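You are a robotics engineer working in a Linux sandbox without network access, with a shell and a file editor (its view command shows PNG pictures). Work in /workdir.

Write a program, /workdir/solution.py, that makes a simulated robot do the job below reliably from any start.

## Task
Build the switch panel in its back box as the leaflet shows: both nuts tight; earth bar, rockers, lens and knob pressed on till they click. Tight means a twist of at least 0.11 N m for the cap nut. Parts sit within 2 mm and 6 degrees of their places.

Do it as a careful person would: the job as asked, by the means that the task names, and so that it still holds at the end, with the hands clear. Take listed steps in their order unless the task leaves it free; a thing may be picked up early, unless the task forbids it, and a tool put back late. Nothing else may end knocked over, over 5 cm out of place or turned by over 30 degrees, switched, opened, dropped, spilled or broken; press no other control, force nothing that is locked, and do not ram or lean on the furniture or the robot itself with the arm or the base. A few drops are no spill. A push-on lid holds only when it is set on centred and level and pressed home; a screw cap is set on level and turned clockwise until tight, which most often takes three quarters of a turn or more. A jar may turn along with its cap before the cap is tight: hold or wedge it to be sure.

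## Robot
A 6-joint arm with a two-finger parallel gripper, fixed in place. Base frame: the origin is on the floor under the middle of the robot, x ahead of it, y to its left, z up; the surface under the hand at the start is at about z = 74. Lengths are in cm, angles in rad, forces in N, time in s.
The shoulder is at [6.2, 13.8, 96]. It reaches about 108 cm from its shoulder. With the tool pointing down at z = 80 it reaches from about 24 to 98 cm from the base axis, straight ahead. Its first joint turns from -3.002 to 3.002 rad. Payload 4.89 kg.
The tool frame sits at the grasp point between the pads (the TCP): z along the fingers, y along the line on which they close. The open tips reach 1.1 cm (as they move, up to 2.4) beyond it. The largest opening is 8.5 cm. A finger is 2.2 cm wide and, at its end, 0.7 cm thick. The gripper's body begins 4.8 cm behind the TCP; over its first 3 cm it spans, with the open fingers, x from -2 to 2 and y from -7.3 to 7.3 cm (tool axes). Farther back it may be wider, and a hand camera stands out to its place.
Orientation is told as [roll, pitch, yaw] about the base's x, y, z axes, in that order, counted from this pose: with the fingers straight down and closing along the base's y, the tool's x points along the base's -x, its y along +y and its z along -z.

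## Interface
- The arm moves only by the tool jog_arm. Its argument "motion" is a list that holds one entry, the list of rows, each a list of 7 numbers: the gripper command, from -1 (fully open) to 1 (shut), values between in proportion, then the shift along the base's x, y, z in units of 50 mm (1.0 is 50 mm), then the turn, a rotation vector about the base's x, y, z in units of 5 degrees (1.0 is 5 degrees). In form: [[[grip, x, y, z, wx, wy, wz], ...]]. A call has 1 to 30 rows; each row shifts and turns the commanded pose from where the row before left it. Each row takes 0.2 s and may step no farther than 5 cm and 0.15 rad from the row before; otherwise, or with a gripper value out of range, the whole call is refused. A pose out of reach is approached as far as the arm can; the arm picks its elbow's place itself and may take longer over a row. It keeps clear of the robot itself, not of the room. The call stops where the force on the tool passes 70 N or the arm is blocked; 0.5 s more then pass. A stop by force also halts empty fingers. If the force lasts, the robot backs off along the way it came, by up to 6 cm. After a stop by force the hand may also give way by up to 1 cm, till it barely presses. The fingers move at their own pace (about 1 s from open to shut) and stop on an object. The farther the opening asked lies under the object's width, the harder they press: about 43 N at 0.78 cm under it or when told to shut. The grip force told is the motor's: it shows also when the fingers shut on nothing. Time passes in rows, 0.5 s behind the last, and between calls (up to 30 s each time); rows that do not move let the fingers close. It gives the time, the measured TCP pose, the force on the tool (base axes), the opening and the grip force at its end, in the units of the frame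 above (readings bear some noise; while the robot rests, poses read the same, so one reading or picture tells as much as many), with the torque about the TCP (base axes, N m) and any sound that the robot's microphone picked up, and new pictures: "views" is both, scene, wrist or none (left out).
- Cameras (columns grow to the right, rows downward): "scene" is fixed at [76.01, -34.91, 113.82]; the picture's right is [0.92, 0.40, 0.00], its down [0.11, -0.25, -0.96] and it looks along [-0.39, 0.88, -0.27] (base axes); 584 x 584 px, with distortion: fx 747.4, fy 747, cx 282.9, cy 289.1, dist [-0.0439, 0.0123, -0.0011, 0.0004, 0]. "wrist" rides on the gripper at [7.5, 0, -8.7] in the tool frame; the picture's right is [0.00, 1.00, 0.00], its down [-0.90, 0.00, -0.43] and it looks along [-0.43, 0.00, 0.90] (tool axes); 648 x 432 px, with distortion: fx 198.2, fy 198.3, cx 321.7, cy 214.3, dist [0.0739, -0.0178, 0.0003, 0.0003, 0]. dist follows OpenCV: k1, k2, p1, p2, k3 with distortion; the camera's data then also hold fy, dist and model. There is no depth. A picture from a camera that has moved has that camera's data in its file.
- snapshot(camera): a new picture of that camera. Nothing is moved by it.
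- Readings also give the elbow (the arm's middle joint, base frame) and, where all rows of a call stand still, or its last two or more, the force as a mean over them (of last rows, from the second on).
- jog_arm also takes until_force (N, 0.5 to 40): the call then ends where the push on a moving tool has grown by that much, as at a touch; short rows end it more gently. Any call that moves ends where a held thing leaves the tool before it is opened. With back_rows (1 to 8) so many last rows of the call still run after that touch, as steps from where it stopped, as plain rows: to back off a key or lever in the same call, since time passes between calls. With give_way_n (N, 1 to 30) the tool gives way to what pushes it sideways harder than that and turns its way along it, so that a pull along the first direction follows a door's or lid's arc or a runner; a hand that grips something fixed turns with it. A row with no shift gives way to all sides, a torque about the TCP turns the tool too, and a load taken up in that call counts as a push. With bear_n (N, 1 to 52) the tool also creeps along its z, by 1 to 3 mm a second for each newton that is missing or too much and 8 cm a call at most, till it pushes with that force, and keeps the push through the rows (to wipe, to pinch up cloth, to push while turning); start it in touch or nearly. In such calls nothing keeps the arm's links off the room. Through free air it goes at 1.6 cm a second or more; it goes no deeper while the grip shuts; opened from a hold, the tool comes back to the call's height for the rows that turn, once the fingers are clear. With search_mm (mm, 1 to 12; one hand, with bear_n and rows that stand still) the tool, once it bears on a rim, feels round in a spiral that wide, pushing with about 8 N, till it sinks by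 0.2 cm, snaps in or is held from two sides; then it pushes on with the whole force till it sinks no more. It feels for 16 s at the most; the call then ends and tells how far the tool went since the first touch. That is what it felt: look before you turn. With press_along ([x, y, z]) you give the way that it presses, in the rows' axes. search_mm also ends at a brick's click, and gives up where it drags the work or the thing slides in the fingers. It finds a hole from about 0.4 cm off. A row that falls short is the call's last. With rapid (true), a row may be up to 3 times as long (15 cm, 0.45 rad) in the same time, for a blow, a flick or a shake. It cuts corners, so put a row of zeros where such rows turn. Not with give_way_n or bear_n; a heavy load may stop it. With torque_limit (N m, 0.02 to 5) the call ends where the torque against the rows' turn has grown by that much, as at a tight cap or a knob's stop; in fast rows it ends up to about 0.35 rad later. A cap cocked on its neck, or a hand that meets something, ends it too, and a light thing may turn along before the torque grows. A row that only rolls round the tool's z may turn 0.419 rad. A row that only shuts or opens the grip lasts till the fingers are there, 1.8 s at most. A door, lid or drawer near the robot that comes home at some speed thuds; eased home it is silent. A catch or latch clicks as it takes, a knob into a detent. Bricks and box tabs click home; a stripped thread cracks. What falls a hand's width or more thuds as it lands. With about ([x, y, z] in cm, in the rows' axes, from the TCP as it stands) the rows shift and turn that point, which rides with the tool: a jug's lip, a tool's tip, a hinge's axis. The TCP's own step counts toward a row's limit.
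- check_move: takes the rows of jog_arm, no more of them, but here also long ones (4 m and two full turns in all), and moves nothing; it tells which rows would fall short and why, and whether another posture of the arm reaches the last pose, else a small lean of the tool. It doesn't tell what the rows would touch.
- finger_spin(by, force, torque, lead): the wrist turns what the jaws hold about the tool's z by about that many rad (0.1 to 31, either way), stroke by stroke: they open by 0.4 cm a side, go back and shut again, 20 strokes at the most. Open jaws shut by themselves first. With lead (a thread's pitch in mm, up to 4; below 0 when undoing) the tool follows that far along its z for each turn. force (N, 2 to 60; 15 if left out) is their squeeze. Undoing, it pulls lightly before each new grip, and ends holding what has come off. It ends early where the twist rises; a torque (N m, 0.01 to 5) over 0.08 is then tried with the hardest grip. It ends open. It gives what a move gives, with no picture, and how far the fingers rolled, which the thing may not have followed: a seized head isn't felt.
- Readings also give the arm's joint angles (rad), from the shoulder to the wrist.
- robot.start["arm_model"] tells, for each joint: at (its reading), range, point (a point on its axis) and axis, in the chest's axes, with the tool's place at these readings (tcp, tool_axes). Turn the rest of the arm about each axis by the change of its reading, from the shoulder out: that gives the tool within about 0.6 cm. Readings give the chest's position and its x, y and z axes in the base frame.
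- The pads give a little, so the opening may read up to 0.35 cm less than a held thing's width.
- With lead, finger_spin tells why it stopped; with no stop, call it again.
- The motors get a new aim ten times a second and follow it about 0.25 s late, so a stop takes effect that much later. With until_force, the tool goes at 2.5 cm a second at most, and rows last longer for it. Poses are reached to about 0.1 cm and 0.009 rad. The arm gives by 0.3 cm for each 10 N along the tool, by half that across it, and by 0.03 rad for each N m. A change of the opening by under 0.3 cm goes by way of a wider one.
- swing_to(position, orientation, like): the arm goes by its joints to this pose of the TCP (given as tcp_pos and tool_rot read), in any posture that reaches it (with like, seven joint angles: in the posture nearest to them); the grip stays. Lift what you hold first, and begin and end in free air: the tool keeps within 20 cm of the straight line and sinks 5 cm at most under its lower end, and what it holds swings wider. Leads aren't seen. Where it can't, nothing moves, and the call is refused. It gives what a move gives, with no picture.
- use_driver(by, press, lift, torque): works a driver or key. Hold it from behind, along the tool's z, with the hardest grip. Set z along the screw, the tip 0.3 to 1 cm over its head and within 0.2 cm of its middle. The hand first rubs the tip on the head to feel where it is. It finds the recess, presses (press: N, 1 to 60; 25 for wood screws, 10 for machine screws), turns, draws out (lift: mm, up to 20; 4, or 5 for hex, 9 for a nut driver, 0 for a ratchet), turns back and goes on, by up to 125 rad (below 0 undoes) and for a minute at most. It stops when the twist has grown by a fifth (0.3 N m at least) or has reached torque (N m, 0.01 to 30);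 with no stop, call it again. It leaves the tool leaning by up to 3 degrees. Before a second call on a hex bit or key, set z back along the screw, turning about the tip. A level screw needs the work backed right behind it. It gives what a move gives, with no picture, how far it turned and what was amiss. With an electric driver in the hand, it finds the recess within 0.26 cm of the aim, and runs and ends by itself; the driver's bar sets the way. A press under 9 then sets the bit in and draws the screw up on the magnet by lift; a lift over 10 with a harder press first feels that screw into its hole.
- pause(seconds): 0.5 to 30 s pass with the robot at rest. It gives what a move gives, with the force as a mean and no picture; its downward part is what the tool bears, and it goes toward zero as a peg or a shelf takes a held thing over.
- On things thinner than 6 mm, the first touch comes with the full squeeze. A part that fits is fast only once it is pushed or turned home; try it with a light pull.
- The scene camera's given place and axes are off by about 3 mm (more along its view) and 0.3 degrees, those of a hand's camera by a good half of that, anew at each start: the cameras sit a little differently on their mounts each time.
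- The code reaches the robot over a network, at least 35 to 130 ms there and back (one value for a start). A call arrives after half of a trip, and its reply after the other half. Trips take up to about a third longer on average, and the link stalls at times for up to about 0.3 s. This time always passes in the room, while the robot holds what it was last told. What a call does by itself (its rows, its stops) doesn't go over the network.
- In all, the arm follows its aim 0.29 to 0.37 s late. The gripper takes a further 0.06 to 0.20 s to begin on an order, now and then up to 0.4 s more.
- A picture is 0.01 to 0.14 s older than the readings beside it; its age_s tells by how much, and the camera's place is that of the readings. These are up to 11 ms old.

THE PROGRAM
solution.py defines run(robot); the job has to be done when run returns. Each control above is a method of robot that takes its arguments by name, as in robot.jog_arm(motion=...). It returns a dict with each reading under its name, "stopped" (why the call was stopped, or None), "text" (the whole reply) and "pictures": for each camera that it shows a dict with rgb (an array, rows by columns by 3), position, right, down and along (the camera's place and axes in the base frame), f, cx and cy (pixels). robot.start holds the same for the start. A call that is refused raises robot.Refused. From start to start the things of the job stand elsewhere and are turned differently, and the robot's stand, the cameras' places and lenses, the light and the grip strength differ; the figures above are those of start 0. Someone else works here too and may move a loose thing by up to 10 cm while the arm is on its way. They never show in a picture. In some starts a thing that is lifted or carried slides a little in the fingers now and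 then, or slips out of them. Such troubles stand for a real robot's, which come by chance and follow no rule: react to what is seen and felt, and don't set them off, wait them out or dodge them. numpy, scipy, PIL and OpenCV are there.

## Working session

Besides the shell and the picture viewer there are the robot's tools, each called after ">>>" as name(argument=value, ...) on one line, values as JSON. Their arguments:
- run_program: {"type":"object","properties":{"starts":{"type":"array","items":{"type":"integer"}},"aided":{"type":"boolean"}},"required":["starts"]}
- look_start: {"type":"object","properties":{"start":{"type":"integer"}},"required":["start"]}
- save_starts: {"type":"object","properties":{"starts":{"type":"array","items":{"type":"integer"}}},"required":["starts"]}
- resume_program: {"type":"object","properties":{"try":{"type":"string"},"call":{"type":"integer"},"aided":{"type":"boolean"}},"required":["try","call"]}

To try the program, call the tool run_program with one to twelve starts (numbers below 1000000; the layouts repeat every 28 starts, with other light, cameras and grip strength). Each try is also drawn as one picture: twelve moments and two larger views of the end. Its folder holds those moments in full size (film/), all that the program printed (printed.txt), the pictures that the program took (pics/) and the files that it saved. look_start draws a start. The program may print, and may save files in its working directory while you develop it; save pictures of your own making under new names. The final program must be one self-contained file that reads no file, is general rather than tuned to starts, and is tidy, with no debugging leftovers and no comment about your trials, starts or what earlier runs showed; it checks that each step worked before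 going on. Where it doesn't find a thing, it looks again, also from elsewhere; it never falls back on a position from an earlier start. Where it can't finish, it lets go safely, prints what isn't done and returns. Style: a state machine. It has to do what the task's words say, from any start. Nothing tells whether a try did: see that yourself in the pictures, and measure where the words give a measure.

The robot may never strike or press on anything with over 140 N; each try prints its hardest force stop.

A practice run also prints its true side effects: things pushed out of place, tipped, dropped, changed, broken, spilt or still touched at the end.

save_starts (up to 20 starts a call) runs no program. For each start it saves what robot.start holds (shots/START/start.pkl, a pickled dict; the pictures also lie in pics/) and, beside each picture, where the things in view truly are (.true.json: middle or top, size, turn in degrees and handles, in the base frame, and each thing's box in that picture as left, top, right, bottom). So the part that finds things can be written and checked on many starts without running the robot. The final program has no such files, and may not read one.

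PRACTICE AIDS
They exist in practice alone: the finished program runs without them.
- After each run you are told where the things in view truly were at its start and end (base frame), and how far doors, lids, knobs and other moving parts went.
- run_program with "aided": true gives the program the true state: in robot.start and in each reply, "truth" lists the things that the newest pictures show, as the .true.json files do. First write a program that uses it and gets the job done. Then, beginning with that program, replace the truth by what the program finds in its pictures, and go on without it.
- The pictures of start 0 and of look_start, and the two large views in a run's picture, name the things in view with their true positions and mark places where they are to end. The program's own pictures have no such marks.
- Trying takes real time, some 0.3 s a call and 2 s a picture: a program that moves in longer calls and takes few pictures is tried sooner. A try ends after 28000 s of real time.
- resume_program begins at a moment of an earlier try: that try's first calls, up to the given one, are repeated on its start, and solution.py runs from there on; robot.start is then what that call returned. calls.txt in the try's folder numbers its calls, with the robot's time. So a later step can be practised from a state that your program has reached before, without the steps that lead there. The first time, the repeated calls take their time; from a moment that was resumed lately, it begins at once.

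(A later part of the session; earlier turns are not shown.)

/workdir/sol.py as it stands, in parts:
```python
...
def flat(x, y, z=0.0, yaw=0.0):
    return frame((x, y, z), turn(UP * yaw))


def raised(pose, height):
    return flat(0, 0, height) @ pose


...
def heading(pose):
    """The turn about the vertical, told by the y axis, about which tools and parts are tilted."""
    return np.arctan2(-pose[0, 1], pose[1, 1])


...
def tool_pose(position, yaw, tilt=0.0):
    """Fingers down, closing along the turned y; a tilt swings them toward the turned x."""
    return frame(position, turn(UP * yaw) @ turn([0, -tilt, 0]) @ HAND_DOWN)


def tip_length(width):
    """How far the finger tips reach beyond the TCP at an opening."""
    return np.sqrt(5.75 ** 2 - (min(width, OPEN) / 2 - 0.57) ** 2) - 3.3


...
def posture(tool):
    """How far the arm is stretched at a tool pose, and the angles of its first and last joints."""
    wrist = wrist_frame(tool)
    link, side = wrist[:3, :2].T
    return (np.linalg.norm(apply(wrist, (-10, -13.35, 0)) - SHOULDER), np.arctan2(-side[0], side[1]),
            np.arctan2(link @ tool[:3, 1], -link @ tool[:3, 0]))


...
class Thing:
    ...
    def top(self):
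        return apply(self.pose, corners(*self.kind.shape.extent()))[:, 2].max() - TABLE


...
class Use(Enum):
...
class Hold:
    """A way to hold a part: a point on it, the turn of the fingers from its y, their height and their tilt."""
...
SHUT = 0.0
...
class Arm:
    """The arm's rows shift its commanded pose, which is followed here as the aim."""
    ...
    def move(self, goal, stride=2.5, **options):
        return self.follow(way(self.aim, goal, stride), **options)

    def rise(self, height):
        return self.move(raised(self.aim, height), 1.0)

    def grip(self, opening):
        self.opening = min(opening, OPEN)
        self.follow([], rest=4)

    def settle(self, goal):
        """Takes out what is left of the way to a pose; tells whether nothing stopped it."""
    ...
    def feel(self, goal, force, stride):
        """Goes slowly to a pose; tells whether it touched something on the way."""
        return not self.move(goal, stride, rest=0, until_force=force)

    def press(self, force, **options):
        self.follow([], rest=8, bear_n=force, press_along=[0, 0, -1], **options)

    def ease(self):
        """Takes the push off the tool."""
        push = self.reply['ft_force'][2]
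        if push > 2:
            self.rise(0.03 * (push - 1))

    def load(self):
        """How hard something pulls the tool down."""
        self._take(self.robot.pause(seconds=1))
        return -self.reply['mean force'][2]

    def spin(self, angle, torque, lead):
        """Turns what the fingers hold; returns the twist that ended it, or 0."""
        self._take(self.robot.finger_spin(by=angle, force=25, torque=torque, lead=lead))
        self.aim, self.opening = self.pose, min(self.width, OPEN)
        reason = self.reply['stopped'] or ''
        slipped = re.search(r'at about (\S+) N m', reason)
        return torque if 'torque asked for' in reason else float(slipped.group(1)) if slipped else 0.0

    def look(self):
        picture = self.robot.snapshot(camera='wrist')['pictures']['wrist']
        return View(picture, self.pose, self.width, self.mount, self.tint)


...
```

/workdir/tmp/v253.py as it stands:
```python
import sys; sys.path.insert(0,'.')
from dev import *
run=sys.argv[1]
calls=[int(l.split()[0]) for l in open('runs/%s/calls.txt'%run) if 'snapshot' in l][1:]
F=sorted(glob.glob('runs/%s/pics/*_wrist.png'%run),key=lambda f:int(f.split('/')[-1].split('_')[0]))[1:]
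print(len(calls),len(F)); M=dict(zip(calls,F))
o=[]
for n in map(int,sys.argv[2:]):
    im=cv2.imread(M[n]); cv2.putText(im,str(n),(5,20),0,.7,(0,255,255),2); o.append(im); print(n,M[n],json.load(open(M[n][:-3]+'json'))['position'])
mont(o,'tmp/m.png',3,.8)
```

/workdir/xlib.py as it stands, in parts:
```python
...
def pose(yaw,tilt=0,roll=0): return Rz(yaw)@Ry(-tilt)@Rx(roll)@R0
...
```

>>> run_program(starts=[268,269,270,271,272,273,274,275,276,277,278,279])

```text
start 268: the program ran to its end; ended at 1147 s after 408 calls; force stops 0; side effects: none; picture: runs/039_start268/film.png
truly, at the start (base frame, cm): module grid middle [30.1, 49.4, 74.4], turned -50.0 degrees; lamp module middle [15.8, 71.0, 76.1], turned 17.0 degrees; switch module middle [7.9, 82.9, 75.7], turned 44.0 degrees; switch module middle [8.9, 75.9, 75.7], turned 156.0 degrees; switch module middle [-1.5, 73.7, 75.7], turned -107.0 degrees; dimmer module middle [9.9, 66.1, 76.2], turned -107.0 degrees; outlet module middle [3.0, 69.4, 75.7], turned 149.0 degrees; cover plate middle [40.2, 69.8, 74.4], turned 135.0 degrees; earth bar middle [62.3, 47.6, 74.7], turned 45.0 degrees; cap nut middle [49.1, 58.0, 74.8], turned -139.0 degrees; cap nut middle [42.0, 47.1, 74.8], turned 118.0 degrees; rocker middle [42.7, 34.9, 74.7], turned 122.0 degrees; rocker middle [49.8, 40.4, 74.7], turned 73.0 degrees; rocker middle [25.2, 43.8, 74.7], turned -162.0 degrees; lamp lens middle [18.4, 61.6, 74.6], turned -157.0 degrees; dimmer knob middle [45.5, 44.0, 74.7], turned 59.0 degrees
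truly, at the end (base frame, cm): module grid middle [32.1, 64.7, 78.4], turned -45.0 degrees; lamp module middle [27.6, 69.3, 78.8], turned 135.0 degrees; switch module middle [29.4, 67.4, 78.4], turned 135.0 degrees; switch module middle [33.1, 63.8, 78.4], turned 135.0 degrees; switch module middle [31.2, 65.6, 78.4], turned -45.0 degrees; dimmer module middle [34.9, 62.0, 78.9], turned -45.0 degrees; outlet module middle [36.7, 60.1, 78.4], turned 135.0 degrees; cover plate middle [32.1, 64.7, 79.2], turned -45.0 degrees; cap nut middle [39.0, 57.9, 80.4], turned -79.0 degrees; cap nut middle [25.4, 71.5, 80.4], turned -142.0 degrees; rocker middle [29.4, 67.4, 80.4], turned -45.0 degrees; rocker middle [33.1, 63.8, 80.4], turned 135.0 degrees; rocker middle [31.2, 65.6, 80.4], turned -45.0 degrees; lamp lens middle [27.6, 69.3, 80.8], turned -82.0 degrees; dimmer knob middle [34.9, 62.0, 80.9], turned 165.0 degrees; back box middle [32.2, 64.7, 77.4], turned -45.0 degrees
The panel is built.

start 269: the program ran to its end; ended at 1131 s after 393 calls; force stops 0; side effects: none; picture: runs/039_start269/film.png
truly, at the start (base frame, cm): module grid middle [25.7, 52.5, 74.4], turned -51.0 degrees; lamp module middle [1.4, 72.2, 76.1], turned -32.0 degrees; switch module middle [11.5, 72.1, 75.7], turned -96.0 degrees; switch module middle [11.4, 62.8, 75.7], turned 20.0 degrees; switch module middle [17.1, 78.3, 75.7], turned 95.0 degrees; dimmer module middle [-3.1, 77.1, 76.2], turned 6.0 degrees; outlet module middle [18.9, 96.6, 75.7], turned 33.0 degrees; cover plate middle [38.3, 70.8, 74.4], turned 136.0 degrees; earth bar middle [49.8, 34.2, 74.7], turned -117.0 degrees; cap nut middle [48.8, 50.2, 74.8], turned -144.0 degrees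; cap nut middle [17.3, 50.7, 74.8], turned -83.0 degrees; rocker middle [52.5, 48.0, 74.7], turned 133.0 degrees; rocker middle [40.3, 37.8, 74.7], turned -151.0 degrees; rocker middle [43.2, 28.4, 74.7], turned -12.0 degrees; lamp lens middle [32.6, 55.8, 74.6], turned -125.0 degrees; dimmer knob middle [45.0, 52.8, 74.7], turned -71.0 degrees
truly, at the end (base frame, cm): module grid middle [32.2, 64.7, 78.4], turned -45.0 degrees; lamp module middle [27.6, 69.3, 78.8], turned -45.0 degrees; switch module middle [29.5, 67.4, 78.4], turned -45.0 degrees; switch module middle [31.3, 65.6, 78.4], turned 135.0 degrees; switch module middle [33.1, 63.8, 78.4], turned 135.0 degrees; dimmer module middle [34.9, 61.9, 78.9], turned 135.0 degrees; outlet module middle [36.8, 60.1, 78.4], turned 135.0 degrees; cover plate middle [32.1, 64.8, 79.2], turned -45.0 degrees; cap nut middle [25.4, 71.5, 80.4], turned 140.0 degrees; cap nut middle [39.0, 58.0, 80.4], turned -29.0 degrees; rocker middle [29.5, 67.4, 80.4], turned -45.0 degrees; rocker middle [33.1, 63.8, 80.4], turned -45.0 degrees; rocker middle [31.3, 65.6, 80.4], turned 135.0 degrees; lamp lens middle [27.6, 69.3, 80.8], turned -34.0 degrees; dimmer knob middle [34.9, 61.9, 80.9], turned 19.0 degrees; back box middle [32.2, 64.7, 77.4], turned -45.0 degrees
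The panel is built.

start 270: the program ran to its end; ended at 1102 s after 389 calls; force stops 0; side effects: none; picture: runs/039_start270/film.png
truly, at the start (base frame, cm): module grid middle [23.2, 59.5, 74.4], turned -44.0 degrees; lamp module middle [23.2, 83.1, 76.1], turned -63.0 degrees; switch module middle [10.7, 70.1, 75.7], turned 98.0 degrees; switch module middle [2.0, 74.2, 75.7], turned -45.0 degrees; switch module middle [15.8, 85.7, 75.7], turned -74.0 degrees; dimmer module middle [17.4, 74.6, 76.2], turned 44.0 degrees; outlet module middle [4.9, 90.6, 75.7], turned 87.0 degrees; cover plate middle [36.5, 74.0, 74.4], turned -47.0 degrees; earth bar middle [42.2, 38.6, 74.7], turned 179.0 degrees; cap nut middle [30.8, 42.9, 74.8], turned -32.0 degrees; cap nut middle [48.2, 48.7, 74.8], turned -104.0 degrees; rocker middle [55.0, 57.2, 74.7], turned 121.0 degrees; rocker middle [57.5, 41.1, 74.7], turned -24.0 degrees; rocker middle [50.6, 42.1, 74.7], turned 10.0 degrees; lamp lens middle [43.8, 27.4, 74.6], turned -129.0 degrees; dimmer knob middle [52.2, 61.9, 74.7], turned 139.0 degrees
truly, at the end (base frame, cm): module grid middle [32.2, 64.7, 78.4], turned -45.0 degrees; lamp module middle [27.7, 69.3, 78.8], turned -45.0 degrees; switch module middle [31.3, 65.6, 78.4], turned 135.0 degrees; switch module middle [29.5, 67.4, 78.4], turned -45.0 degrees; switch module middle [33.1, 63.8, 78.4], turned -45.0 degrees; dimmer module middle [35.0, 61.9, 78.9], turned 135.0 degrees; outlet module middle [36.8, 60.1, 78.4], turned 135.0 degrees; cover plate middle [32.3, 64.7, 79.2], turned 135.0 degrees; cap nut middle [25.4, 71.5, 80.4], turned 40.0 degrees; cap nut middle [39.0, 57.9, 80.4], turned -20.0 degrees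; rocker middle [33.1, 63.8, 80.4], turned 135.0 degrees; rocker middle [31.3, 65.6, 80.4], turned 135.0 degrees; rocker middle [29.5, 67.4, 80.4], turned 135.0 degrees; lamp lens middle [27.7, 69.3, 80.8], turned -8.0 degrees; dimmer knob middle [35.0, 61.9, 80.9], turned -132.0 degrees; back box middle [32.2, 64.7, 77.4], turned -45.0 degrees
The panel is built.

start 271: the program ran to its end; ended at 1135 s after 412 calls; force stops 0; side effects: none; picture: runs/039_start271/film.png
truly, at the start (base frame, cm): module grid middle [42.5, 53.7, 74.4], turned -51.0 degrees; lamp module middle [40.0, 97.0, 76.1], turned -125.0 degrees; switch module middle [25.4, 60.8, 75.7], turned -65.0 degrees; switch module middle [16.2, 80.4, 75.7], turned 139.0 degrees; switch module middle [39.6, 86.6, 75.7], turned -158.0 degrees; dimmer module middle [24.8, 74.6, 76.2], turned 175.0 degrees; outlet module middle [19.5, 89.6, 75.7], turned -163.0 degrees; cover plate middle [53.0, 71.2, 74.4], turned -49.0 degrees; earth bar middle [61.3, 52.5, 74.7], turned -97.0 degrees; cap nut middle [38.5, 45.2, 74.8], turned 169.0 degrees; cap nut middle [47.7, 36.6, 74.8], turned -59.0 degrees; rocker middle [78.5, 52.3, 74.7], turned -142.0 degrees; rocker middle [53.3, 43.7, 74.7], turned 40.0 degrees; rocker middle [66.7, 60.2, 74.7], turned -140.0 degrees; lamp lens middle [55.6, 38.6, 74.6], turned 4.0 degrees; dimmer knob middle [28.8, 56.5, 74.7], turned 72.0 degrees
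truly, at the end (base frame, cm): module grid middle [46.3, 64.7, 78.4], turned -45.0 degrees; lamp module middle [41.8, 69.3, 78.8], turned -45.0 degrees; switch module middle [45.5, 65.6, 78.4], turned -45.0 degrees; switch module middle [43.6, 67.5, 78.4], turned 135.0 degrees; switch module middle [47.3, 63.7, 78.4], turned -45.0 degrees; dimmer module middle [49.1, 61.9, 78.9], turned -45.0 degrees; outlet module middle [50.9, 60.1, 78.4], turned 135.0 degrees; cover plate middle [46.4, 64.7, 79.2], turned 135.0 degrees; cap nut middle [39.6, 71.5, 80.4], turned -121.0 degrees; cap nut middle [53.1, 57.9, 80.4], turned -165.0 degrees; rocker middle [45.5, 65.6, 80.4], turned -46.0 degrees; rocker middle [47.3, 63.7, 80.4], turned 135.0 degrees; rocker middle [43.6, 67.5, 80.4], turned -45.0 degrees; lamp lens middle [41.8, 69.3, 80.8], turned 109.0 degrees; dimmer knob middle [49.1, 61.9, 80.9], turned 148.0 degrees; back box middle [46.3, 64.7, 77.4], turned -45.0 degrees
The panel is built.

start 272: the program ran to its end; ended at 1057 s after 389 calls; force stops 0; side effects: none; picture: runs/039_start272/film.png
truly, at the start (base frame, cm): module grid middle [35.2, 52.1, 74.4], turned -45.0 degrees; lamp module middle [59.1, 49.7, 76.1], turned 61.0 degrees; switch module middle [34.5, 91.2, 75.7], turned -35.0 degrees; switch module middle [28.2, 66.2, 75.7], turned -135.0 degrees; switch module middle [15.2, 78.4, 75.7], turned -29.0 degrees; dimmer module middle [16.4, 70.5, 76.2], turned -75.0 degrees; outlet module middle [28.6, 78.3, 75.7], turned 167.0 degrees; cover plate middle [44.2, 74.8, 74.4], turned -46.0 degrees; earth bar middle [62.2, 55.9, 74.7], turned -69.0 degrees; cap nut middle [31.9, 46.8, 74.8], turned -72.0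 degrees; cap nut middle [28.7, 50.3, 74.8], turned -4.0 degrees; rocker middle [55.9, 27.3, 74.7], turned -131.0 degrees; rocker middle [52.4, 43.7, 74.7], turned 151.0 degrees; rocker middle [48.4, 34.9, 74.7], turned -15.0 degrees; lamp lens middle [43.7, 39.7, 74.6], turned -103.0 degrees; dimmer knob middle [62.6, 45.3, 74.7], turned 165.0 degrees
truly, at the end (base frame, cm): module grid middle [42.9, 61.1, 78.4], turned -45.0 degrees; lamp module middle [38.3, 65.7, 78.8], turned 135.0 degrees; switch module middle [43.8, 60.2, 78.4], turned -45.0 degrees; switch module middle [42.0, 62.0, 78.4], turned -45.0 degrees; switch module middle [40.2, 63.9, 78.4], turned -45.0 degrees; dimmer module middle [45.6, 58.4, 78.9], turned 135.0 degrees; outlet module middle [47.4, 56.5, 78.4], turned 135.0 degrees; cover plate middle [42.8, 61.2, 79.2], turned -45.0 degrees; cap nut middle [36.1, 68.0, 80.4], turned -43.0 degrees; cap nut middle [49.6, 54.4, 80.4], turned -111.0 degrees; rocker middle [43.8, 60.2, 80.4], turned -45.0 degrees; rocker middle [42.0, 62.0, 80.4], turned -45.0 degrees; rocker middle [40.2, 63.9, 80.4], turned 135.0 degrees; lamp lens middle [38.3, 65.7, 80.8], turned 2.0 degrees; dimmer knob middle [45.6, 58.4, 80.9], turned 90.0 degrees; back box middle [42.8, 61.2, 77.4], turned -45.0 degrees
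The panel is built.

start 273: the program ran to its end; ended at 1238 s after 460 calls; force stops 0; side effects: none; picture: runs/039_start273/film.png
truly, at the start (base frame, cm): module grid middle [37.9, 55.6, 74.4], turned 139.0 degrees; lamp module middle [42.0, 87.4, 76.1], turned 20.0 degrees; switch module middle [31.7, 86.5, 75.7], turned -32.0 degrees; switch module middle [22.5, 72.3, 75.7], turned -112.0 degrees; switch module middle [28.1, 75.7, 75.7], turned -65.0 degrees; dimmer module middle [35.9, 69.2, 76.2], turned 132.0 degrees; outlet module middle [28.1, 66.7, 75.7], turned 165.0 degrees; cover plate middle [56.6, 76.3, 74.4], turned -48.0 degrees; earth bar middle [78.1, 57.8, 74.7], turned -131.0 degrees; cap nut middle [56.4, 50.8, 74.8], turned 31.0 degrees; cap nut middle [62.8, 51.0, 74.8], turned 127.0 degrees; rocker middle [64.6, 40.0, 74.7], turned 137.0 degrees; rocker middle [60.5, 45.5, 74.7], turned 19.0 degrees; rocker middle [51.4, 45.4, 74.7], turned -80.0 degrees; lamp lens middle [67.2, 44.5, 74.6], turned -175.0 degrees; dimmer knob middle [66.1, 58.0, 74.7], turned -151.0 degrees
truly, at the end (base frame, cm): module grid middle [49.9, 68.2, 78.4], turned -45.0 degrees; lamp module middle [45.4, 72.8, 78.8], turned 135.0 degrees; switch module middle [49.0, 69.1, 78.4], turned -45.0 degrees; switch module middle [50.8, 67.3, 78.4], turned -45.0 degrees; switch module middle [47.2, 70.9, 78.4], turned -45.0 degrees; dimmer module middle [52.7, 65.4, 78.9], turned 135.0 degrees; outlet module middle [54.5, 63.5, 78.4], turned 135.0 degrees; cover plate middle [49.9, 68.2, 79.2], turned -45.0 degrees; cap nut middle [43.1, 75.0, 80.4], turned -97.0 degrees; cap nut middle [56.7, 61.4, 80.4], turned 35.0 degrees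; rocker middle [47.2, 70.9, 80.4], turned -45.0 degrees; rocker middle [50.8, 67.3, 80.4], turned 135.0 degrees; rocker middle [49.0, 69.1, 80.4], turned -45.0 degrees; lamp lens middle [45.4, 72.8, 80.8], turned -68.0 degrees; dimmer knob middle [52.7, 65.4, 80.9], turned -46.0 degrees; back box middle [49.9, 68.2, 77.4], turned -45.0 degrees
The grid slipped out of the fingers.
The panel is built.

start 274: the program ran to its end; ended at 1081 s after 386 calls; force stops 0; side effects: none; picture: runs/039_start274/film.png
truly, at the start (base frame, cm): module grid middle [44.4, -43.6, 74.4], turned -137.0 degrees; lamp module middle [61.8, -30.7, 76.1], turned 150.0 degrees; switch module middle [57.9, -42.4, 75.7], turned 102.0 degrees; switch module middle [78.3, -48.3, 75.7], turned -79.0 degrees; switch module middle [68.8, -44.7, 75.7], turned -172.0 degrees; dimmer module middle [56.8, -27.3, 76.2], turned -92.0 degrees; outlet module middle [38.3, -39.6, 75.7], turned 168.0 degrees; cover plate middle [57.1, -60.1, 74.4], turned -134.0 degrees; earth bar middle [25.0, -77.3, 74.7], turned -54.0 degrees; cap nut middle [51.1, -30.8, 74.8], turned -150.0 degrees; cap nut middle [36.9, -87.7, 74.8], turned -119.0 degrees; rocker middle [36.4, -75.1, 74.7], turned -20.0 degrees; rocker middle [39.0, -82.5, 74.7], turned -28.0 degrees; rocker middle [15.5, -76.0, 74.7], turned -103.0 degrees; lamp lens middle [25.4, -65.0, 74.6], turned -77.0 degrees; dimmer knob middle [29.5, -74.1, 74.7], turned 39.0 degrees
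truly, at the end (base frame, cm): module grid middle [47.1, -56.9, 78.4], turned -135.0 degrees; lamp module middle [51.7, -52.4, 78.8], turned 45.0 degrees; switch module middle [46.2, -57.9, 78.4], turned 45.0 degrees; switch module middle [48.0, -56.1, 78.4], turned -135.0 degrees; switch module middle [49.9, -54.2, 78.4], turned 45.0 degrees; dimmer module middle [44.3, -59.7, 78.9], turned -135.0 degrees; outlet module middle [42.5, -61.5, 78.4], turned 45.0 degrees; cover plate middle [47.1, -56.9, 79.2], turned -135.0 degrees; cap nut middle [53.9, -50.2, 80.4], turned 96.0 degrees; cap nut middle [40.2, -63.7, 80.4], turned 167.0 degrees; rocker middle [49.9, -54.2, 80.4], turned -135.0 degrees; rocker middle [48.0, -56.1, 80.4], turned -135.0 degrees; rocker middle [46.2, -57.9, 80.4], turned -135.0 degrees; lamp lens middle [51.7, -52.4, 80.8], turned -122.0 degrees; dimmer knob middle [44.3, -59.7, 80.9], turned -21.0 degrees; back box middle [47.0, -56.9, 77.4], turned -135.0 degrees
The panel is built.

start 275: the program ran to its end; ended at 1266 s after 476 calls; force stops 0; side effects: none; picture: runs/039_start275/film.png
truly, at the start (base frame, cm): module grid middle [34.7, 62.0, 74.4], turned -36.0 degrees; lamp module middle [46.9, 87.0, 76.1], turned 82.0 degrees; switch module middle [43.5, 65.1, 75.7], turned 43.0 degrees; switch module middle [41.5, 79.0, 75.7], turned -65.0 degrees; switch module middle [25.8, 76.1, 75.7], turned 180.0 degrees; dimmer module middle [16.1, 79.3, 76.2], turned -19.0 degrees; outlet module middle [35.2, 74.1, 75.7], turned -45.0 degrees; cover plate middle [58.7, 74.6, 74.4], turned -46.0 degrees; earth bar middle [75.5, 55.8, 74.7], turned -47.0 degrees; cap nut middle [59.8, 65.7, 74.8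], turned -77.0 degrees; cap nut middle [54.0, 52.8, 74.8], turned 72.0 degrees; rocker middle [60.5, 33.9, 74.7], turned -13.0 degrees; rocker middle [66.0, 47.9, 74.7], turned -55.0 degrees; rocker middle [84.5, 47.5, 74.7], turned 164.0 degrees; lamp lens middle [66.5, 54.4, 74.6], turned 101.0 degrees; dimmer knob middle [63.4, 28.9, 74.7], turned -47.0 degrees
truly, at the end (base frame, cm): module grid middle [53.4, 64.7, 78.4], turned -45.0 degrees; lamp module middle [48.8, 69.3, 78.8], turned 135.0 degrees; switch module middle [54.3, 63.8, 78.4], turned -45.0 degrees; switch module middle [52.5, 65.6, 78.4], turned -45.0 degrees; switch module middle [50.7, 67.5, 78.4], turned -45.0 degrees; dimmer module middle [56.2, 62.0, 78.9], turned 135.0 degrees; outlet module middle [58.0, 60.1, 78.4], turned 135.0 degrees; cover plate middle [53.4, 64.7, 79.2], turned 135.0 degrees; cap nut middle [60.3, 57.9, 80.4], turned 171.0 degrees; cap nut middle [46.7, 71.5, 80.4], turned 161.0 degrees; rocker middle [52.5, 65.6, 80.4], turned 135.0 degrees; rocker middle [50.7, 67.5, 80.4], turned 135.0 degrees; rocker middle [54.3, 63.8, 80.4], turned 135.0 degrees; lamp lens middle [48.8, 69.3, 80.8], turned -109.0 degrees; dimmer knob middle [56.2, 62.0, 80.9], turned -107.0 degrees; back box middle [53.5, 64.7, 77.4], turned -45.0 degrees
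The panel is built.

start 276: the program ran to its end; ended at 1069 s after 395 calls; force stops 0; side effects: none; picture: runs/039_start276/film.png
truly, at the start (base frame, cm): module grid middle [34.1, 56.2, 74.4], turned -49.0 degrees; lamp module middle [34.9, 43.9, 76.1], turned -95.0 degrees; switch module middle [22.7, 69.7, 75.7], turned 136.0 degrees; switch module middle [21.6, 58.0, 75.7], turned 47.0 degrees; switch module middle [38.4, 76.9, 75.7], turned 159.0 degrees; dimmer module middle [27.3, 87.9, 76.2], turned -129.0 degrees; outlet module middle [11.1, 75.5, 75.7], turned 98.0 degrees; cover plate middle [51.2, 67.3, 74.4], turned -40.0 degrees; earth bar middle [58.1, 41.1, 74.7], turned 64.0 degrees; cap nut middle [47.7, 44.2, 74.8], turned -65.0 degrees; cap nut middle [42.6, 43.4, 74.8], turned -58.0 degrees; rocker middle [65.0, 45.2, 74.7], turned -40.0 degrees; rocker middle [63.0, 53.0, 74.7], turned 75.0 degrees; rocker middle [77.4, 45.4, 74.7], turned 83.0 degrees; lamp lens middle [75.2, 58.1, 74.6], turned -139.0 degrees; dimmer knob middle [52.5, 44.5, 74.7], turned -42.0 degrees
truly, at the end (base frame, cm): module grid middle [42.8, 61.2, 78.4], turned -45.0 degrees; lamp module middle [38.2, 65.8, 78.8], turned -45.0 degrees; switch module middle [41.9, 62.1, 78.4], turned 135.0 degrees; switch module middle [43.7, 60.3, 78.4], turned 135.0 degrees; switch module middle [40.1, 63.9, 78.4], turned -45.0 degrees; dimmer module middle [45.5, 58.4, 78.9], turned -45.0 degrees; outlet module middle [47.4, 56.6, 78.4], turned -45.0 degrees; cover plate middle [42.8, 61.2, 79.2], turned 135.0 degrees; cap nut middle [49.5, 54.4, 80.4], turned 174.0 degrees; cap nut middle [36.0, 68.0, 80.4], turned 32.0 degrees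; rocker middle [40.1, 63.9, 80.4], turned 135.0 degrees; rocker middle [41.9, 62.1, 80.4], turned 135.0 degrees; rocker middle [43.7, 60.3, 80.4], turned 135.0 degrees; lamp lens middle [38.2, 65.8, 80.8], turned -34.0 degrees; dimmer knob middle [45.5, 58.4, 80.9], turned -117.0 degrees; back box middle [42.7, 61.2, 77.4], turned -45.0 degrees
The panel is built.

start 277: the program ran to its end; ended at 1206 s after 450 calls; force stops 0; side effects: none; picture: runs/039_start277/film.png
truly, at the start (base frame, cm): module grid middle [38.9, 53.3, 74.4], turned 162.0 degrees; lamp module middle [31.6, 71.6, 76.1], turned 116.0 degrees; switch module middle [23.7, 73.6, 75.7], turned 77.0 degrees; switch module middle [28.2, 66.1, 75.7], turned -127.0 degrees; switch module middle [20.3, 78.4, 75.7], turned 131.0 degrees; dimmer module middle [19.6, 67.8, 76.2], turned 122.0 degrees; outlet module middle [39.0, 91.0, 75.7], turned -104.0 degrees; cover plate middle [56.1, 69.7, 74.4], turned -51.0 degrees; earth bar middle [70.5, 48.6, 74.7], turned -165.0 degrees; cap nut middle [79.6, 48.9, 74.8], turned -55.0 degrees; cap nut middle [57.6, 37.6, 74.8], turned 118.0 degrees; rocker middle [79.3, 39.8, 74.7], turned -15.0 degrees; rocker middle [48.9, 41.5, 74.7], turned -130.0 degrees; rocker middle [60.6, 29.6, 74.7], turned -65.0 degrees; lamp lens middle [67.1, 34.0, 74.6], turned 159.0 degrees; dimmer knob middle [64.7, 51.4, 74.7], turned 55.0 degrees
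truly, at the end (base frame, cm): module grid middle [49.9, 61.1, 78.4], turned 135.0 degrees; lamp module middle [45.3, 65.7, 78.8], turned 135.0 degrees; switch module middle [50.9, 60.2, 78.4], turned -45.0 degrees; switch module middle [47.1, 63.8, 78.4], turned -45.0 degrees; switch module middle [49.0, 62.0, 78.4], turned 135.0 degrees; dimmer module middle [52.6, 58.3, 78.9], turned -45.0 degrees; outlet module middle [54.5, 56.5, 78.4], turned 135.0 degrees; cover plate middle [49.9, 61.2, 79.2], turned -45.0 degrees; cap nut middle [43.1, 67.9, 80.4], turned 35.0 degrees; cap nut middle [56.6, 54.3, 80.4], turned 21.0 degrees; rocker middle [50.9, 60.2, 80.4], turned -45.0 degrees; rocker middle [49.0, 62.0, 80.4], turned -45.0 degrees; rocker middle [47.1, 63.8, 80.5], turned 136.0 degrees; lamp lens middle [45.3, 65.7, 80.8], turned -81.0 degrees; dimmer knob middle [52.6, 58.3, 80.9], turned -20.0 degrees; back box middle [49.8, 61.1, 77.4], turned -45.0 degrees
The panel is built.

start 278: the program ran to its end; ended at 1202 s after 422 calls; force stops 0; side effects: none; picture: runs/039_start278/film.png
truly, at the start (base frame, cm): module grid middle [59.7, -4.1, 74.4], turned 97.0 degrees; lamp module middle [80.2, 10.4, 76.1], turned -85.0 degrees; switch module middle [72.9, 23.8, 75.7], turned 93.0 degrees; switch module middle [80.1, 27.5, 75.7], turned 8.0 degrees; switch module middle [59.5, 17.8, 75.7], turned -62.0 degrees; dimmer module middle [75.5, 16.9, 76.2], turned 43.0 degrees; outlet module middle [85.7, 18.5, 75.7], turned 114.0 degrees; cover plate middle [84.2, -6.6, 74.4], turned -91.0 degrees; earth bar middle [61.2, -28.3, 74.7], turned 136.0 degrees; cap nut middle [68.1, -30.2, 74.8], turned -99.0 degrees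; cap nut middle [62.2, -42.1, 74.8], turned 151.0 degrees; rocker middle [67.8, -35.2, 74.7], turned -168.0 degrees; rocker middle [72.1, -25.6, 74.7], turned -129.0 degrees; rocker middle [67.3, -40.5, 74.7], turned -19.0 degrees; lamp lens middle [67.6, -1.3, 74.6], turned 131.0 degrees; dimmer knob middle [82.9, -20.9, 74.7], turned 46.0 degrees
truly, at the end (base frame, cm): module grid middle [73.6, -7.0, 78.4], turned 90.0 degrees; lamp module middle [73.6, -0.5, 78.8], turned -90.0 degrees; switch module middle [73.6, -3.1, 78.4], turned -90.0 degrees; switch module middle [73.5, -5.7, 78.4], turned -90.0 degrees; switch module middle [73.6, -8.3, 78.4], turned -90.0 degrees; dimmer module middle [73.6, -10.9, 78.9], turned -90.0 degrees; outlet module middle [73.6, -13.5, 78.4], turned 90.0 degrees; cover plate middle [73.6, -7.0, 79.2], turned -90.0 degrees; cap nut middle [73.5, -16.6, 80.4], turned -143.0 degrees; cap nut middle [73.6, 2.6, 80.4], turned 12.0 degrees; rocker middle [73.6, -8.3, 80.4], turned 90.0 degrees; rocker middle [73.6, -3.1, 80.4], turned 90.0 degrees; rocker middle [73.5, -5.7, 80.4], turned -90.0 degrees; lamp lens middle [73.6, -0.5, 80.8], turned 42.0 degrees; dimmer knob middle [73.6, -10.9, 80.9], turned -14.0 degrees; back box middle [73.5, -7.0, 77.4], turned -90.0 degrees
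The panel is built.

start 279: the program ran to its end; ended at 1143 s after 412 calls; force stops 0; side effects: none; picture: runs/039_start279/film.png
truly, at the start (base frame, cm): module grid middle [44.3, 60.5, 74.4], turned -45.0 degrees; lamp module middle [33.1, 85.8, 76.1], turned -112.0 degrees; switch module middle [30.0, 76.7, 75.7], turned -159.0 degrees; switch module middle [17.7, 86.9, 75.7], turned -27.0 degrees; switch module middle [22.9, 80.5, 75.7], turned 136.0 degrees; dimmer module middle [27.4, 69.4, 76.2], turned -83.0 degrees; outlet module middle [42.9, 85.1, 75.7], turned 53.0 degrees; cover plate middle [58.6, 72.6, 74.4], turned -45.0 degrees; earth bar middle [67.8, 37.4, 74.7], turned 73.0 degrees; cap nut middle [35.4, 58.3, 74.8], turned 88.0 degrees; cap nut middle [70.9, 62.9, 74.8], turned -147.0 degrees; rocker middle [62.7, 56.5, 74.7], turned 128.0 degrees; rocker middle [60.0, 41.7, 74.7], turned -150.0 degrees; rocker middle [72.0, 49.2, 74.7], turned 90.0 degrees; lamp lens middle [59.5, 53.0, 74.6], turned -114.0 degrees; dimmer knob middle [75.9, 59.2, 74.7], turned -46.0 degrees
truly, at the end (base frame, cm): module grid middle [49.9, 68.2, 78.4], turned -45.0 degrees; lamp module middle [45.3, 72.8, 78.8], turned -45.0 degrees; switch module middle [49.0, 69.1, 78.4], turned -45.0 degrees; switch module middle [50.8, 67.3, 78.4], turned -45.0 degrees; switch module middle [47.2, 71.0, 78.4], turned 135.0 degrees; dimmer module middle [52.7, 65.5, 78.9], turned -45.0 degrees; outlet module middle [54.5, 63.7, 78.4], turned -45.0 degrees; cover plate middle [49.9, 68.2, 79.2], turned -45.0 degrees; cap nut middle [56.7, 61.5, 80.4], turned -22.0 degrees; cap nut middle [43.1, 75.0, 80.4], turned -57.0 degrees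; rocker middle [50.8, 67.3, 80.4], turned -45.0 degrees; rocker middle [47.2, 71.0, 80.4], turned -45.0 degrees; rocker middle [49.0, 69.1, 80.4], turned 135.0 degrees; lamp lens middle [45.3, 72.8, 80.8], turned -9.0 degrees; dimmer knob middle [52.7, 65.5, 80.9], turned -121.0 degrees; back box middle [49.9, 68.2, 77.4], turned -45.0 degrees
The panel is built.
```

```bash
cd /workdir && cp solution.py safe_039.py && awk '{print $1, $2, $4}' runs/039_start277/calls.txt | sed -n '330,450p' | sed 's/jog_arm/j/; s/snapshot/S/; s/finger_spin/SPIN/' | tr '\n' ';'; cat > tmp/probe277.py <<'E'

def tr(robot):
    for t in robot.snapshot(camera='scene')['truth']:
        if t['name'] in ('rocker', 'back box'): print('   ', t['name'], t['centre'], t['foot_top_z'], 'yaw', t['yaw'], 'tilt', t.get('tilt'))
def run(robot):
    arm = Arm(robot); tr(robot)
    tool = Hold(Use.FIT, 3.4, .6).tool(flat(47.1, 63.85, 74 + 5.7, np.radians(-45)))
    tool = min((tool, tool @ flat(0, 0, 0, np.pi)), key=lambda t: abs(posture(t)[2]))
    arm.grip(4.6); arm.move(raised(tool, 8)); arm.move(raised(tool, 2)); arm.settle(raised(tool, 2))
    print('touch', arm.feel(tool, 4, .25)); arm.grip(SHUT); print('width', arm.width, 'load', arm.load(), 'clicks', arm.clicks)
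    for i in range(3):
        arm.rise(.2); print('up', round(arm.load(), 2), arm.width, 'clicks', arm.clicks)
    tr(robot); arm.move(tool, .25); arm.grip(4.6); arm.rise(4); tr(robot)
E
cat sol.py tmp/probe277.py > solution.py
```

```text
330 812.8 j;331 816.6 j;332 818.3 j;333 818.4 S;334 819.9 j;335 821.1 j;336 823.0 j;337 830.2 j;338 881.4 SPIN;339 882.8 j;340 934.0 SPIN;341 935.4 j;342 936.9 j;343 995.8 SPIN;344 997.3 j;345 999.2 j;346 1001.1 j;347 1004.6 j;348 1006.3 j;349 1008.3 j;350 1010.4 j;351 1014.1 j;352 1015.6 j;353 1017.7 j;354 1017.7 S;355 1019.4 j;356 1020.9 j;357 1023.9 j;358 1025.0 j;359 1025.1 S;360 1027.1 j;361 1033.9 j;362 1034.9 j;363 1036.3 j;364 1036.4 S;365 1037.7 j;366 1039.7 j;367 1041.9 j;368 1049.7 j;369 1051.9 j;370 1053.4 j;371 1055.9 j;372 1058.0 j;373 1061.7 j;374 1063.2 j;375 1065.0 j;376 1065.1 S;377 1066.8 j;378 1069.9 j;379 1071.0 j;380 1071.1 S;381 1073.4 j;382 1077.5 j;383 1079.2 j;384 1079.2 S;385 1080.5 j;386 1083.2 j;387 1085.5 j;388 1087.0 j;389 1088.7 j;390 1090.7 j;391 1096.0 j;392 1097.5 j;393 1099.2 j;394 1099.2 S;395 1100.9 j;396 1104.0 j;397 1105.0 j;398 1105.1 S;399 1107.1 j;400 1112.0 j;401 1113.9 j;402 1113.9 S;403 1115.5 j;404 1116.7 j;405 1119.3 j;406 1121.6 j;407 1123.3 j;408 1125.4 j;409 1127.5 j;410 1131.0 j;411 1133.0 j;412 1133.1 S;413 1134.7 j;414 1136.2 j;415 1139.5 j;416 1140.6 j;417 1140.6 S;418 1142.8 j;419 1146.9 j;420 1148.6 j;421 1148.7 S;422 1150.0 j;423 1153.4 j;424 1155.7 j;425 1157.2 j;426 1159.5 j;427 1161.5 j;428 1165.5 j;429 1166.9 j;430 1168.4 j;431 1168.5 S;432 1170.1 j;433 1173.3 j;434 1174.4 j;435 1174.5 S;436 1176.7 j;437 1181.5 j;438 1183.2 j;439 1183.3 S;440 1184.8 j;441 1186.3 j;442 1187.5 j;443 1190.6 j;444 1192.9 j;445 1194.3 j;446 1196.6 j;447 1198.7 j;448 1202.6 j;449 1204.1 j;450 1206.4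 j;
```

View /workdir/runs/039_start277/film.png

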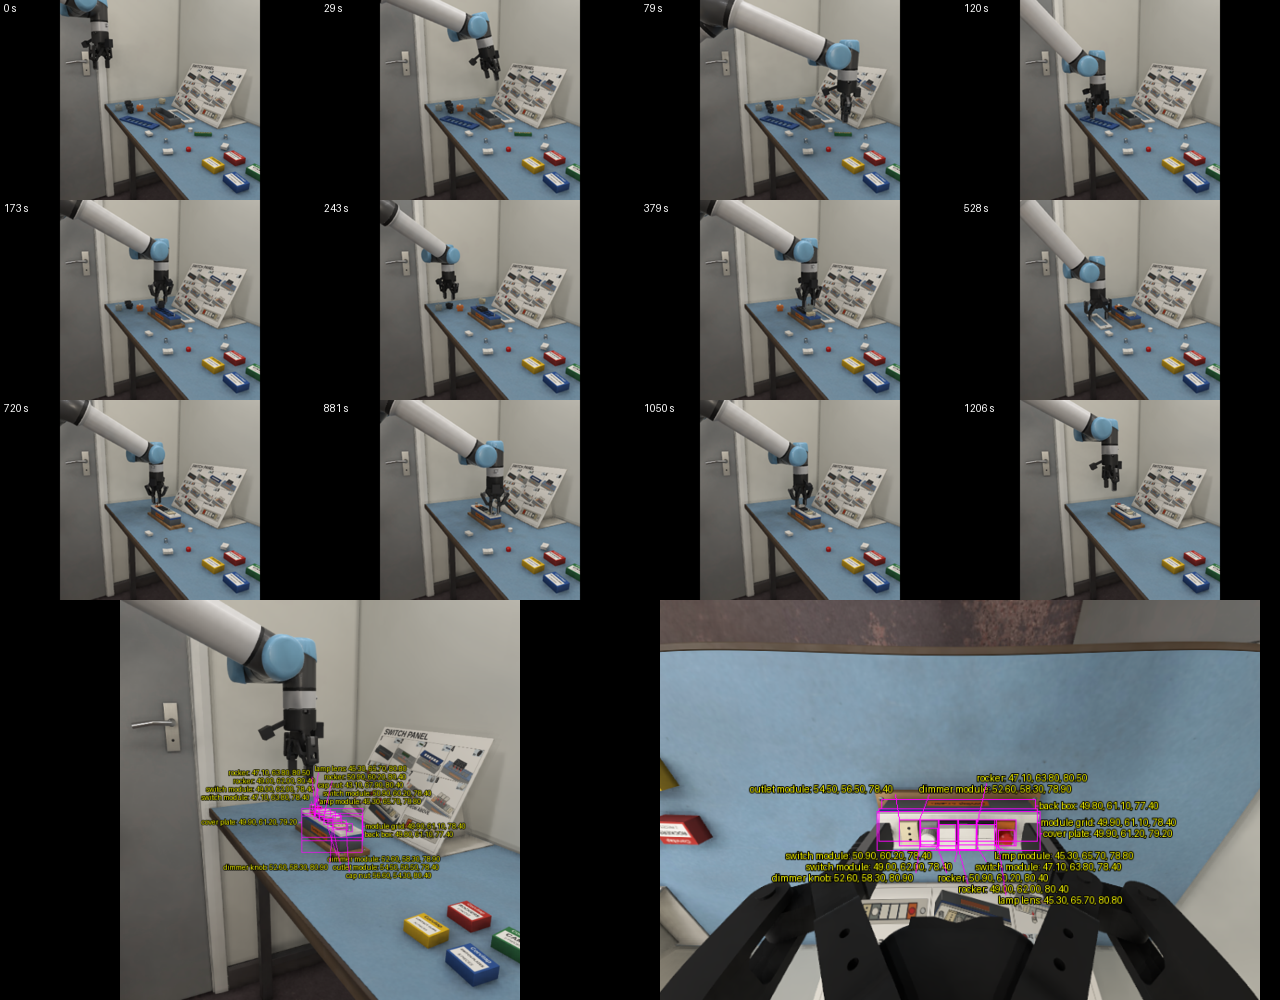

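>>> resume_program(try="039_start277", call=450, aided=true)

```text
start 277: the program ran to its end; ended at 1238 s after 20 calls; force stops 0; side effects: none; picture: runs/040_start277/film.png
truly, at the start (base frame, cm): module grid middle [38.9, 53.3, 74.4], turned 162.0 degrees; lamp module middle [31.6, 71.6, 76.1], turned 116.0 degrees; switch module middle [23.7, 73.6, 75.7], turned 77.0 degrees; switch module middle [28.2, 66.1, 75.7], turned -127.0 degrees; switch module middle [20.3, 78.4, 75.7], turned 131.0 degrees; dimmer module middle [19.6, 67.8, 76.2], turned 122.0 degrees; outlet module middle [39.0, 91.0, 75.7], turned -104.0 degrees; cover plate middle [56.1, 69.7, 74.4], turned -51.0 degrees; earth bar middle [70.5, 48.6, 74.7], turned -165.0 degrees; cap nut middle [79.6, 48.9, 74.8], turned -55.0 degrees; cap nut middle [57.6, 37.6, 74.8], turned 118.0 degrees; rocker middle [79.3, 39.8, 74.7], turned -15.0 degrees; rocker middle [48.9, 41.5, 74.7], turned -130.0 degrees; rocker middle [60.6, 29.6, 74.7], turned -65.0 degrees; lamp lens middle [67.1, 34.0, 74.6], turned 159.0 degrees; dimmer knob middle [64.7, 51.4, 74.7], turned 55.0 degrees
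truly, at the end (base frame, cm): module grid middle [49.9, 61.1, 78.4], turned 135.0 degrees; lamp module middle [45.3, 65.6, 78.8], turned 135.0 degrees; switch module middle [50.8, 60.2, 78.4], turned -45.0 degrees; switch module middle [47.1, 63.8, 78.4], turned -45.0 degrees; switch module middle [48.9, 62.0, 78.4], turned 135.0 degrees; dimmer module middle [52.6, 58.3, 78.9], turned -45.0 degrees; outlet module middle [54.5, 56.5, 78.4], turned 135.0 degrees; cover plate middle [49.8, 61.2, 79.2], turned -45.0 degrees; cap nut middle [43.0, 67.9, 80.4], turned 35.0 degrees; cap nut middle [56.6, 54.3, 80.4], turned 21.0 degrees; rocker middle [50.8, 60.2, 80.4], turned -45.0 degrees; rocker middle [48.9, 62.0, 80.4], turned -45.0 degrees; rocker middle [47.1, 63.8, 80.5], turned 135.0 degrees; lamp lens middle [45.3, 65.6, 80.8], turned -81.0 degrees; dimmer knob middle [52.6, 58.3, 80.9], turned -20.0 degrees; back box middle [49.8, 61.1, 77.4], turned -45.0 degrees
    rocker [50.9, 60.2, 80.4] [79.7, 81.2] yaw -45.0 tilt 0
    rocker [49.0, 62.0, 80.4] [79.7, 81.2] yaw -45.0 tilt 0
    rocker [47.1, 63.8, 80.5] [79.8, 81.3] yaw 136.0 tilt 0
touch False
width 3.38 load -0.21 clicks 0
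up -0.14 3.38 clicks 0
up -0.08 3.38 clicks 0
up 0.1 3.38 clicks 0
    rocker [50.8, 60.2, 80.4] [79.7, 81.2] yaw -45.0 tilt 0
    rocker [48.9, 62.0, 80.4] [79.7, 81.2] yaw -45.0 tilt 0
    rocker [47.1, 63.8, 81.2] [80.5, 81.9] yaw 135.0 tilt 0
    back box [49.8, 61.1, 77.4] [74.4, 80.4] yaw -45.0 tilt 0
    rocker [50.8, 60.2, 80.4] [79.7, 81.2] yaw -45.0 tilt 0
    rocker [48.9, 62.0, 80.4] [79.7, 81.2] yaw -45.0 tilt 0
    rocker [47.1, 63.8, 80.5] [79.8, 81.3] yaw 135.0 tilt 0
```

```bash
cd /workdir && cat > tmp/probe277b.py <<'E'

def show(tag, r):
    print(tag, r['tcp_pos'], r['tool_rot'], 'F', r.get('mean force', r['ft_force']), 'w', r['width'], [l[:150] for l in r['text'].splitlines() if l.startswith(('heard', 'stopped', 'the tool went'))])
def tr(robot):
    print('    ', [(t['name'][:3], t['centre'], t['foot_top_z'], t['yaw'], t.get('tilt')) for t in robot.snapshot(camera='scene')['truth'] if t['name'] in ('rocker', 'switch module') and abs(t['centre'][1] - 63.8) < 1])
def run(robot):
    show('start', robot.start); arm = Arm(robot); arm.opening = SHUT
    arm.press(10); show('10', arm.reply)
    arm.press(12, search_mm=3); show('search', arm.reply)
    arm.press(18); show('18', arm.reply); tr(robot)
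    arm.ease(); show('ease', arm.reply); tr(robot)
    arm.grip(4.4); show('open', arm.reply); tr(robot)
    arm.grip(SHUT); start = arm.aim
    arm.rise(.3); print('load', arm.load()); tr(robot)
    arm.move(start, .25)
    for f in (10, 18, 25):
        arm.press(f); show(str(f), arm.reply); tr(robot)
    arm.ease(); arm.rise(.3); print('load', arm.load()); tr(robot)
E
cat sol.py tmp/probe277b.py > solution.py
```

```text
(no output)
```

>>> resume_program(try="039_start277", call=366, aided=true)

```text
start 277: the program ran to its end; ended at 1075 s after 23 calls; force stops 0; side effects: sp switch1 is still touched; sp rocker2 is still touched; picture: runs/041_start277/film.png
truly, at the start (base frame, cm): module grid middle [38.9, 53.3, 74.4], turned 162.0 degrees; lamp module middle [31.6, 71.6, 76.1], turned 116.0 degrees; switch module middle [23.7, 73.6, 75.7], turned 77.0 degrees; switch module middle [28.2, 66.1, 75.7], turned -127.0 degrees; switch module middle [20.3, 78.4, 75.7], turned 131.0 degrees; dimmer module middle [19.6, 67.8, 76.2], turned 122.0 degrees; outlet module middle [39.0, 91.0, 75.7], turned -104.0 degrees; cover plate middle [56.1, 69.7, 74.4], turned -51.0 degrees; earth bar middle [70.5, 48.6, 74.7], turned -165.0 degrees; cap nut middle [79.6, 48.9, 74.8], turned -55.0 degrees; cap nut middle [57.6, 37.6, 74.8], turned 118.0 degrees; rocker middle [79.3, 39.8, 74.7], turned -15.0 degrees; rocker middle [48.9, 41.5, 74.7], turned -130.0 degrees; rocker middle [60.6, 29.6, 74.7], turned -65.0 degrees; lamp lens middle [67.1, 34.0, 74.6], turned 159.0 degrees; dimmer knob middle [64.7, 51.4, 74.7], turned 55.0 degrees
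truly, at the end (base frame, cm): module grid middle [49.9, 61.0, 78.4], turned 135.0 degrees; lamp module middle [45.3, 65.6, 78.8], turned 135.0 degrees; switch module middle [50.9, 60.1, 78.4], turned -45.0 degrees; switch module middle [47.1, 63.7, 78.4], turned -45.0 degrees; switch module middle [49.0, 61.9, 78.4], turned 135.0 degrees; dimmer module middle [52.7, 58.2, 78.9], turned -45.0 degrees; outlet module middle [54.5, 56.4, 78.4], turned 135.0 degrees; cover plate middle [49.9, 61.1, 79.2], turned -45.0 degrees; cap nut middle [43.1, 67.9, 80.4], turned 35.0 degrees; cap nut middle [56.6, 54.3, 80.4], turned 21.0 degrees; rocker middle [79.3, 39.8, 74.7], turned -15.0 degrees; rocker middle [48.9, 41.5, 74.7], turned -130.0 degrees; rocker middle [47.1, 63.7, 80.5], turned 135.0 degrees; lamp lens middle [67.1, 34.0, 74.6], turned 159.0 degrees; dimmer knob middle [64.7, 51.4, 74.7], turned 55.0 degrees; back box middle [49.8, 61.1, 77.4], turned -45.0 degrees
start [47.25, 63.81, 82.63] [-0.002, -0.004, 2.358] F [-0.5, 1.1, -0.4] w 3.39 ["stopped in row 7: the force on the tool changed by as much as was asked; the commanded pose now lies on the row's line, as far along as the tool got"]
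10 [47.26, 63.84, 82.42] [-0.004, -0.005, 2.358] F [-2.82, 1.28, 8.43] w 3.39 []
search [47.1, 63.64, 82.46] [-0.023, -0.008, 2.358] F [-1.28, 1.41, 8.1] w 3.39 ['the tool went since the first touch: [-0.17, -0.19, 0.06]', 'stopped in row 8: it sank and bears again, or is held from two sides; the commanded pose is now the measured one']
18 [47.11, 63.7, 82.43] [-0.017, -0.009, 2.36] F [-1.03, 2.38, 15.32] w 3.39 ['heard: snap']
     [('swi', [47.1, 63.8, 78.4], [76.7, 80.1], -45.0, 0), ('roc', [47.1, 63.7, 80.4], [79.7, 81.2], 135.0, 1)]
ease [47.12, 63.69, 82.45] [-0.023, -0.01, 2.358] F [-0.24, 2.52, 9.65] w 3.39 ['heard: pop']
     [('swi', [47.1, 63.8, 78.4], [76.7, 80.1], -45.0, 0), ('roc', [47.1, 63.7, 80.5], [79.7, 81.2], 135.0, 1)]
open [47.09, 63.69, 82.5] [-0.02, -0.009, 2.358] F [-0.3, -0.01, 0.2] w 4.36 []
     [('swi', [47.1, 63.8, 78.4], [76.7, 80.1], -45.0, 0), ('roc', [47.1, 63.7, 80.6], [79.8, 81.3], 135.0, 0)]
load -1.56
     [('swi', [47.1, 63.8, 78.4], [76.7, 80.1], -45.0, 0), ('roc', [47.1, 63.7, 80.5], [79.8, 81.3], 135.0, 0)]
10 [47.15, 63.68, 82.42] [-0.021, -0.011, 2.36] F [-1.74, 1.53, 8.98] w 3.41 []
     [('swi', [47.1, 63.8, 78.4], [76.7, 80.1], -45.0, 0), ('roc', [47.1, 63.7, 80.4], [79.7, 81.2], 135.0, 0)]
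18 [47.15, 63.69, 82.4] [-0.021, -0.009, 2.36] F [-1.24, 0.98, 17.19] w 3.41 []
     [('swi', [47.1, 63.8, 78.4], [76.7, 80.1], -45.0, 0), ('roc', [47.1, 63.7, 80.4], [79.7, 81.2], 135.0, 0)]
25 [47.14, 63.69, 82.38] [-0.019, -0.009, 2.36] F [-1.73, -0.03, 24.15] w 3.41 []
     [('swi', [47.2, 63.8, 78.4], [76.7, 80.1], -45.0, 0), ('roc', [47.2, 63.8, 80.4], [79.7, 81.2], 135.0, 0)]
load -7.67
     [('swi', [47.1, 63.7, 78.4], [76.7, 80.1], -45.0, 0), ('roc', [47.1, 63.7, 80.5], [79.7, 81.2], 135.0, 0)]
```

```bash
cd /workdir; python3 tmp/v253.py 039_start277 359 364 380 384 398 402 | tail -6; grep -h -o "heard[^]]*" runs/03[0-8]_*/printed.txt runs/02*/printed.txt 2>/dev/null | sort | uniq -c | sort -rn | head; grep -l "pop" runs/*/printed.txt | head -20; cat > tmp/probe277c.py <<'E'

def show(tag, r):
    print(tag, r['tcp_pos'], 'F', r.get('mean force', r['ft_force']), r['ft_force'][2], 'w', r['width'], [l[:60] for l in r['text'].splitlines() if l.startswith(('heard', 'stopped'))])
def tr(robot):
    print('    ', [(t['name'][:3], t['centre'], t['foot_top_z'], t['yaw'], t.get('tilt')) for t in robot.snapshot(camera='scene')['truth'] if t['name'] in ('rocker',) and abs(t['centre'][1] - 63.8) < 1])
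def run(robot):
    arm = Arm(robot); arm.opening = SHUT
    arm.press(10); arm.press(12, search_mm=3); arm.press(18); show('18', arm.reply)
    arm.ease(); show('ease', arm.reply)
    arm.grip(4.4); arm.rise(3); tr(robot)
    yaw = heading(arm.aim); top = tool_pose((47.12, 63.8, 74 + 5.7 + 1.26 + tip_length(0)), yaw)
    arm.grip(SHUT); arm.settle(raised(top, 1.0)); print(arm.feel(raised(top, -.3), 3, .12), arm.pose[2, 3] - top[2, 3]); show('touch', arm.reply)
    for f in (10, 18):
        arm.press(f); show(str(f), arm.reply); tr(robot)
    arm.ease(); show('ease', arm.reply); arm.rise(2); show('up', arm.reply); tr(robot)
    tool = tool_pose((47.12, 63.8, 74 + 5.7 + .7 + tip_length(3.4)), yaw)
    arm.grip(4.6); arm.feel(tool, 4, .25); arm.grip(SHUT); arm.rise(.2); print('load', arm.load()); show('pull', arm.reply); tr(robot)
E
cat sol.py tmp/probe277c.py > solution.py
```

```text
359 runs/039_start277/pics/412_wrist.png [57.43, 36.45, 85.44]
364 runs/039_start277/pics/417_wrist.png [52.53, 58.33, 92.5]
380 runs/039_start277/pics/434_wrist.png [44.21, 35.35, 85.67]
384 runs/039_start277/pics/438_wrist.png [54.49, 56.49, 92.87]
398 runs/039_start277/pics/453_wrist.png [72.09, 41.69, 85.55]
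402 runs/039_start277/pics/457_wrist.png [45.49, 65.27, 92.7]
    417 heard: snap'
      5 heard: thud'
      2 heard: pop'
      1 heard: thud, thud, thud'
runs/022_start112/printed.txt
runs/023_start124/printed.txt
runs/041_start277/printed.txt
```

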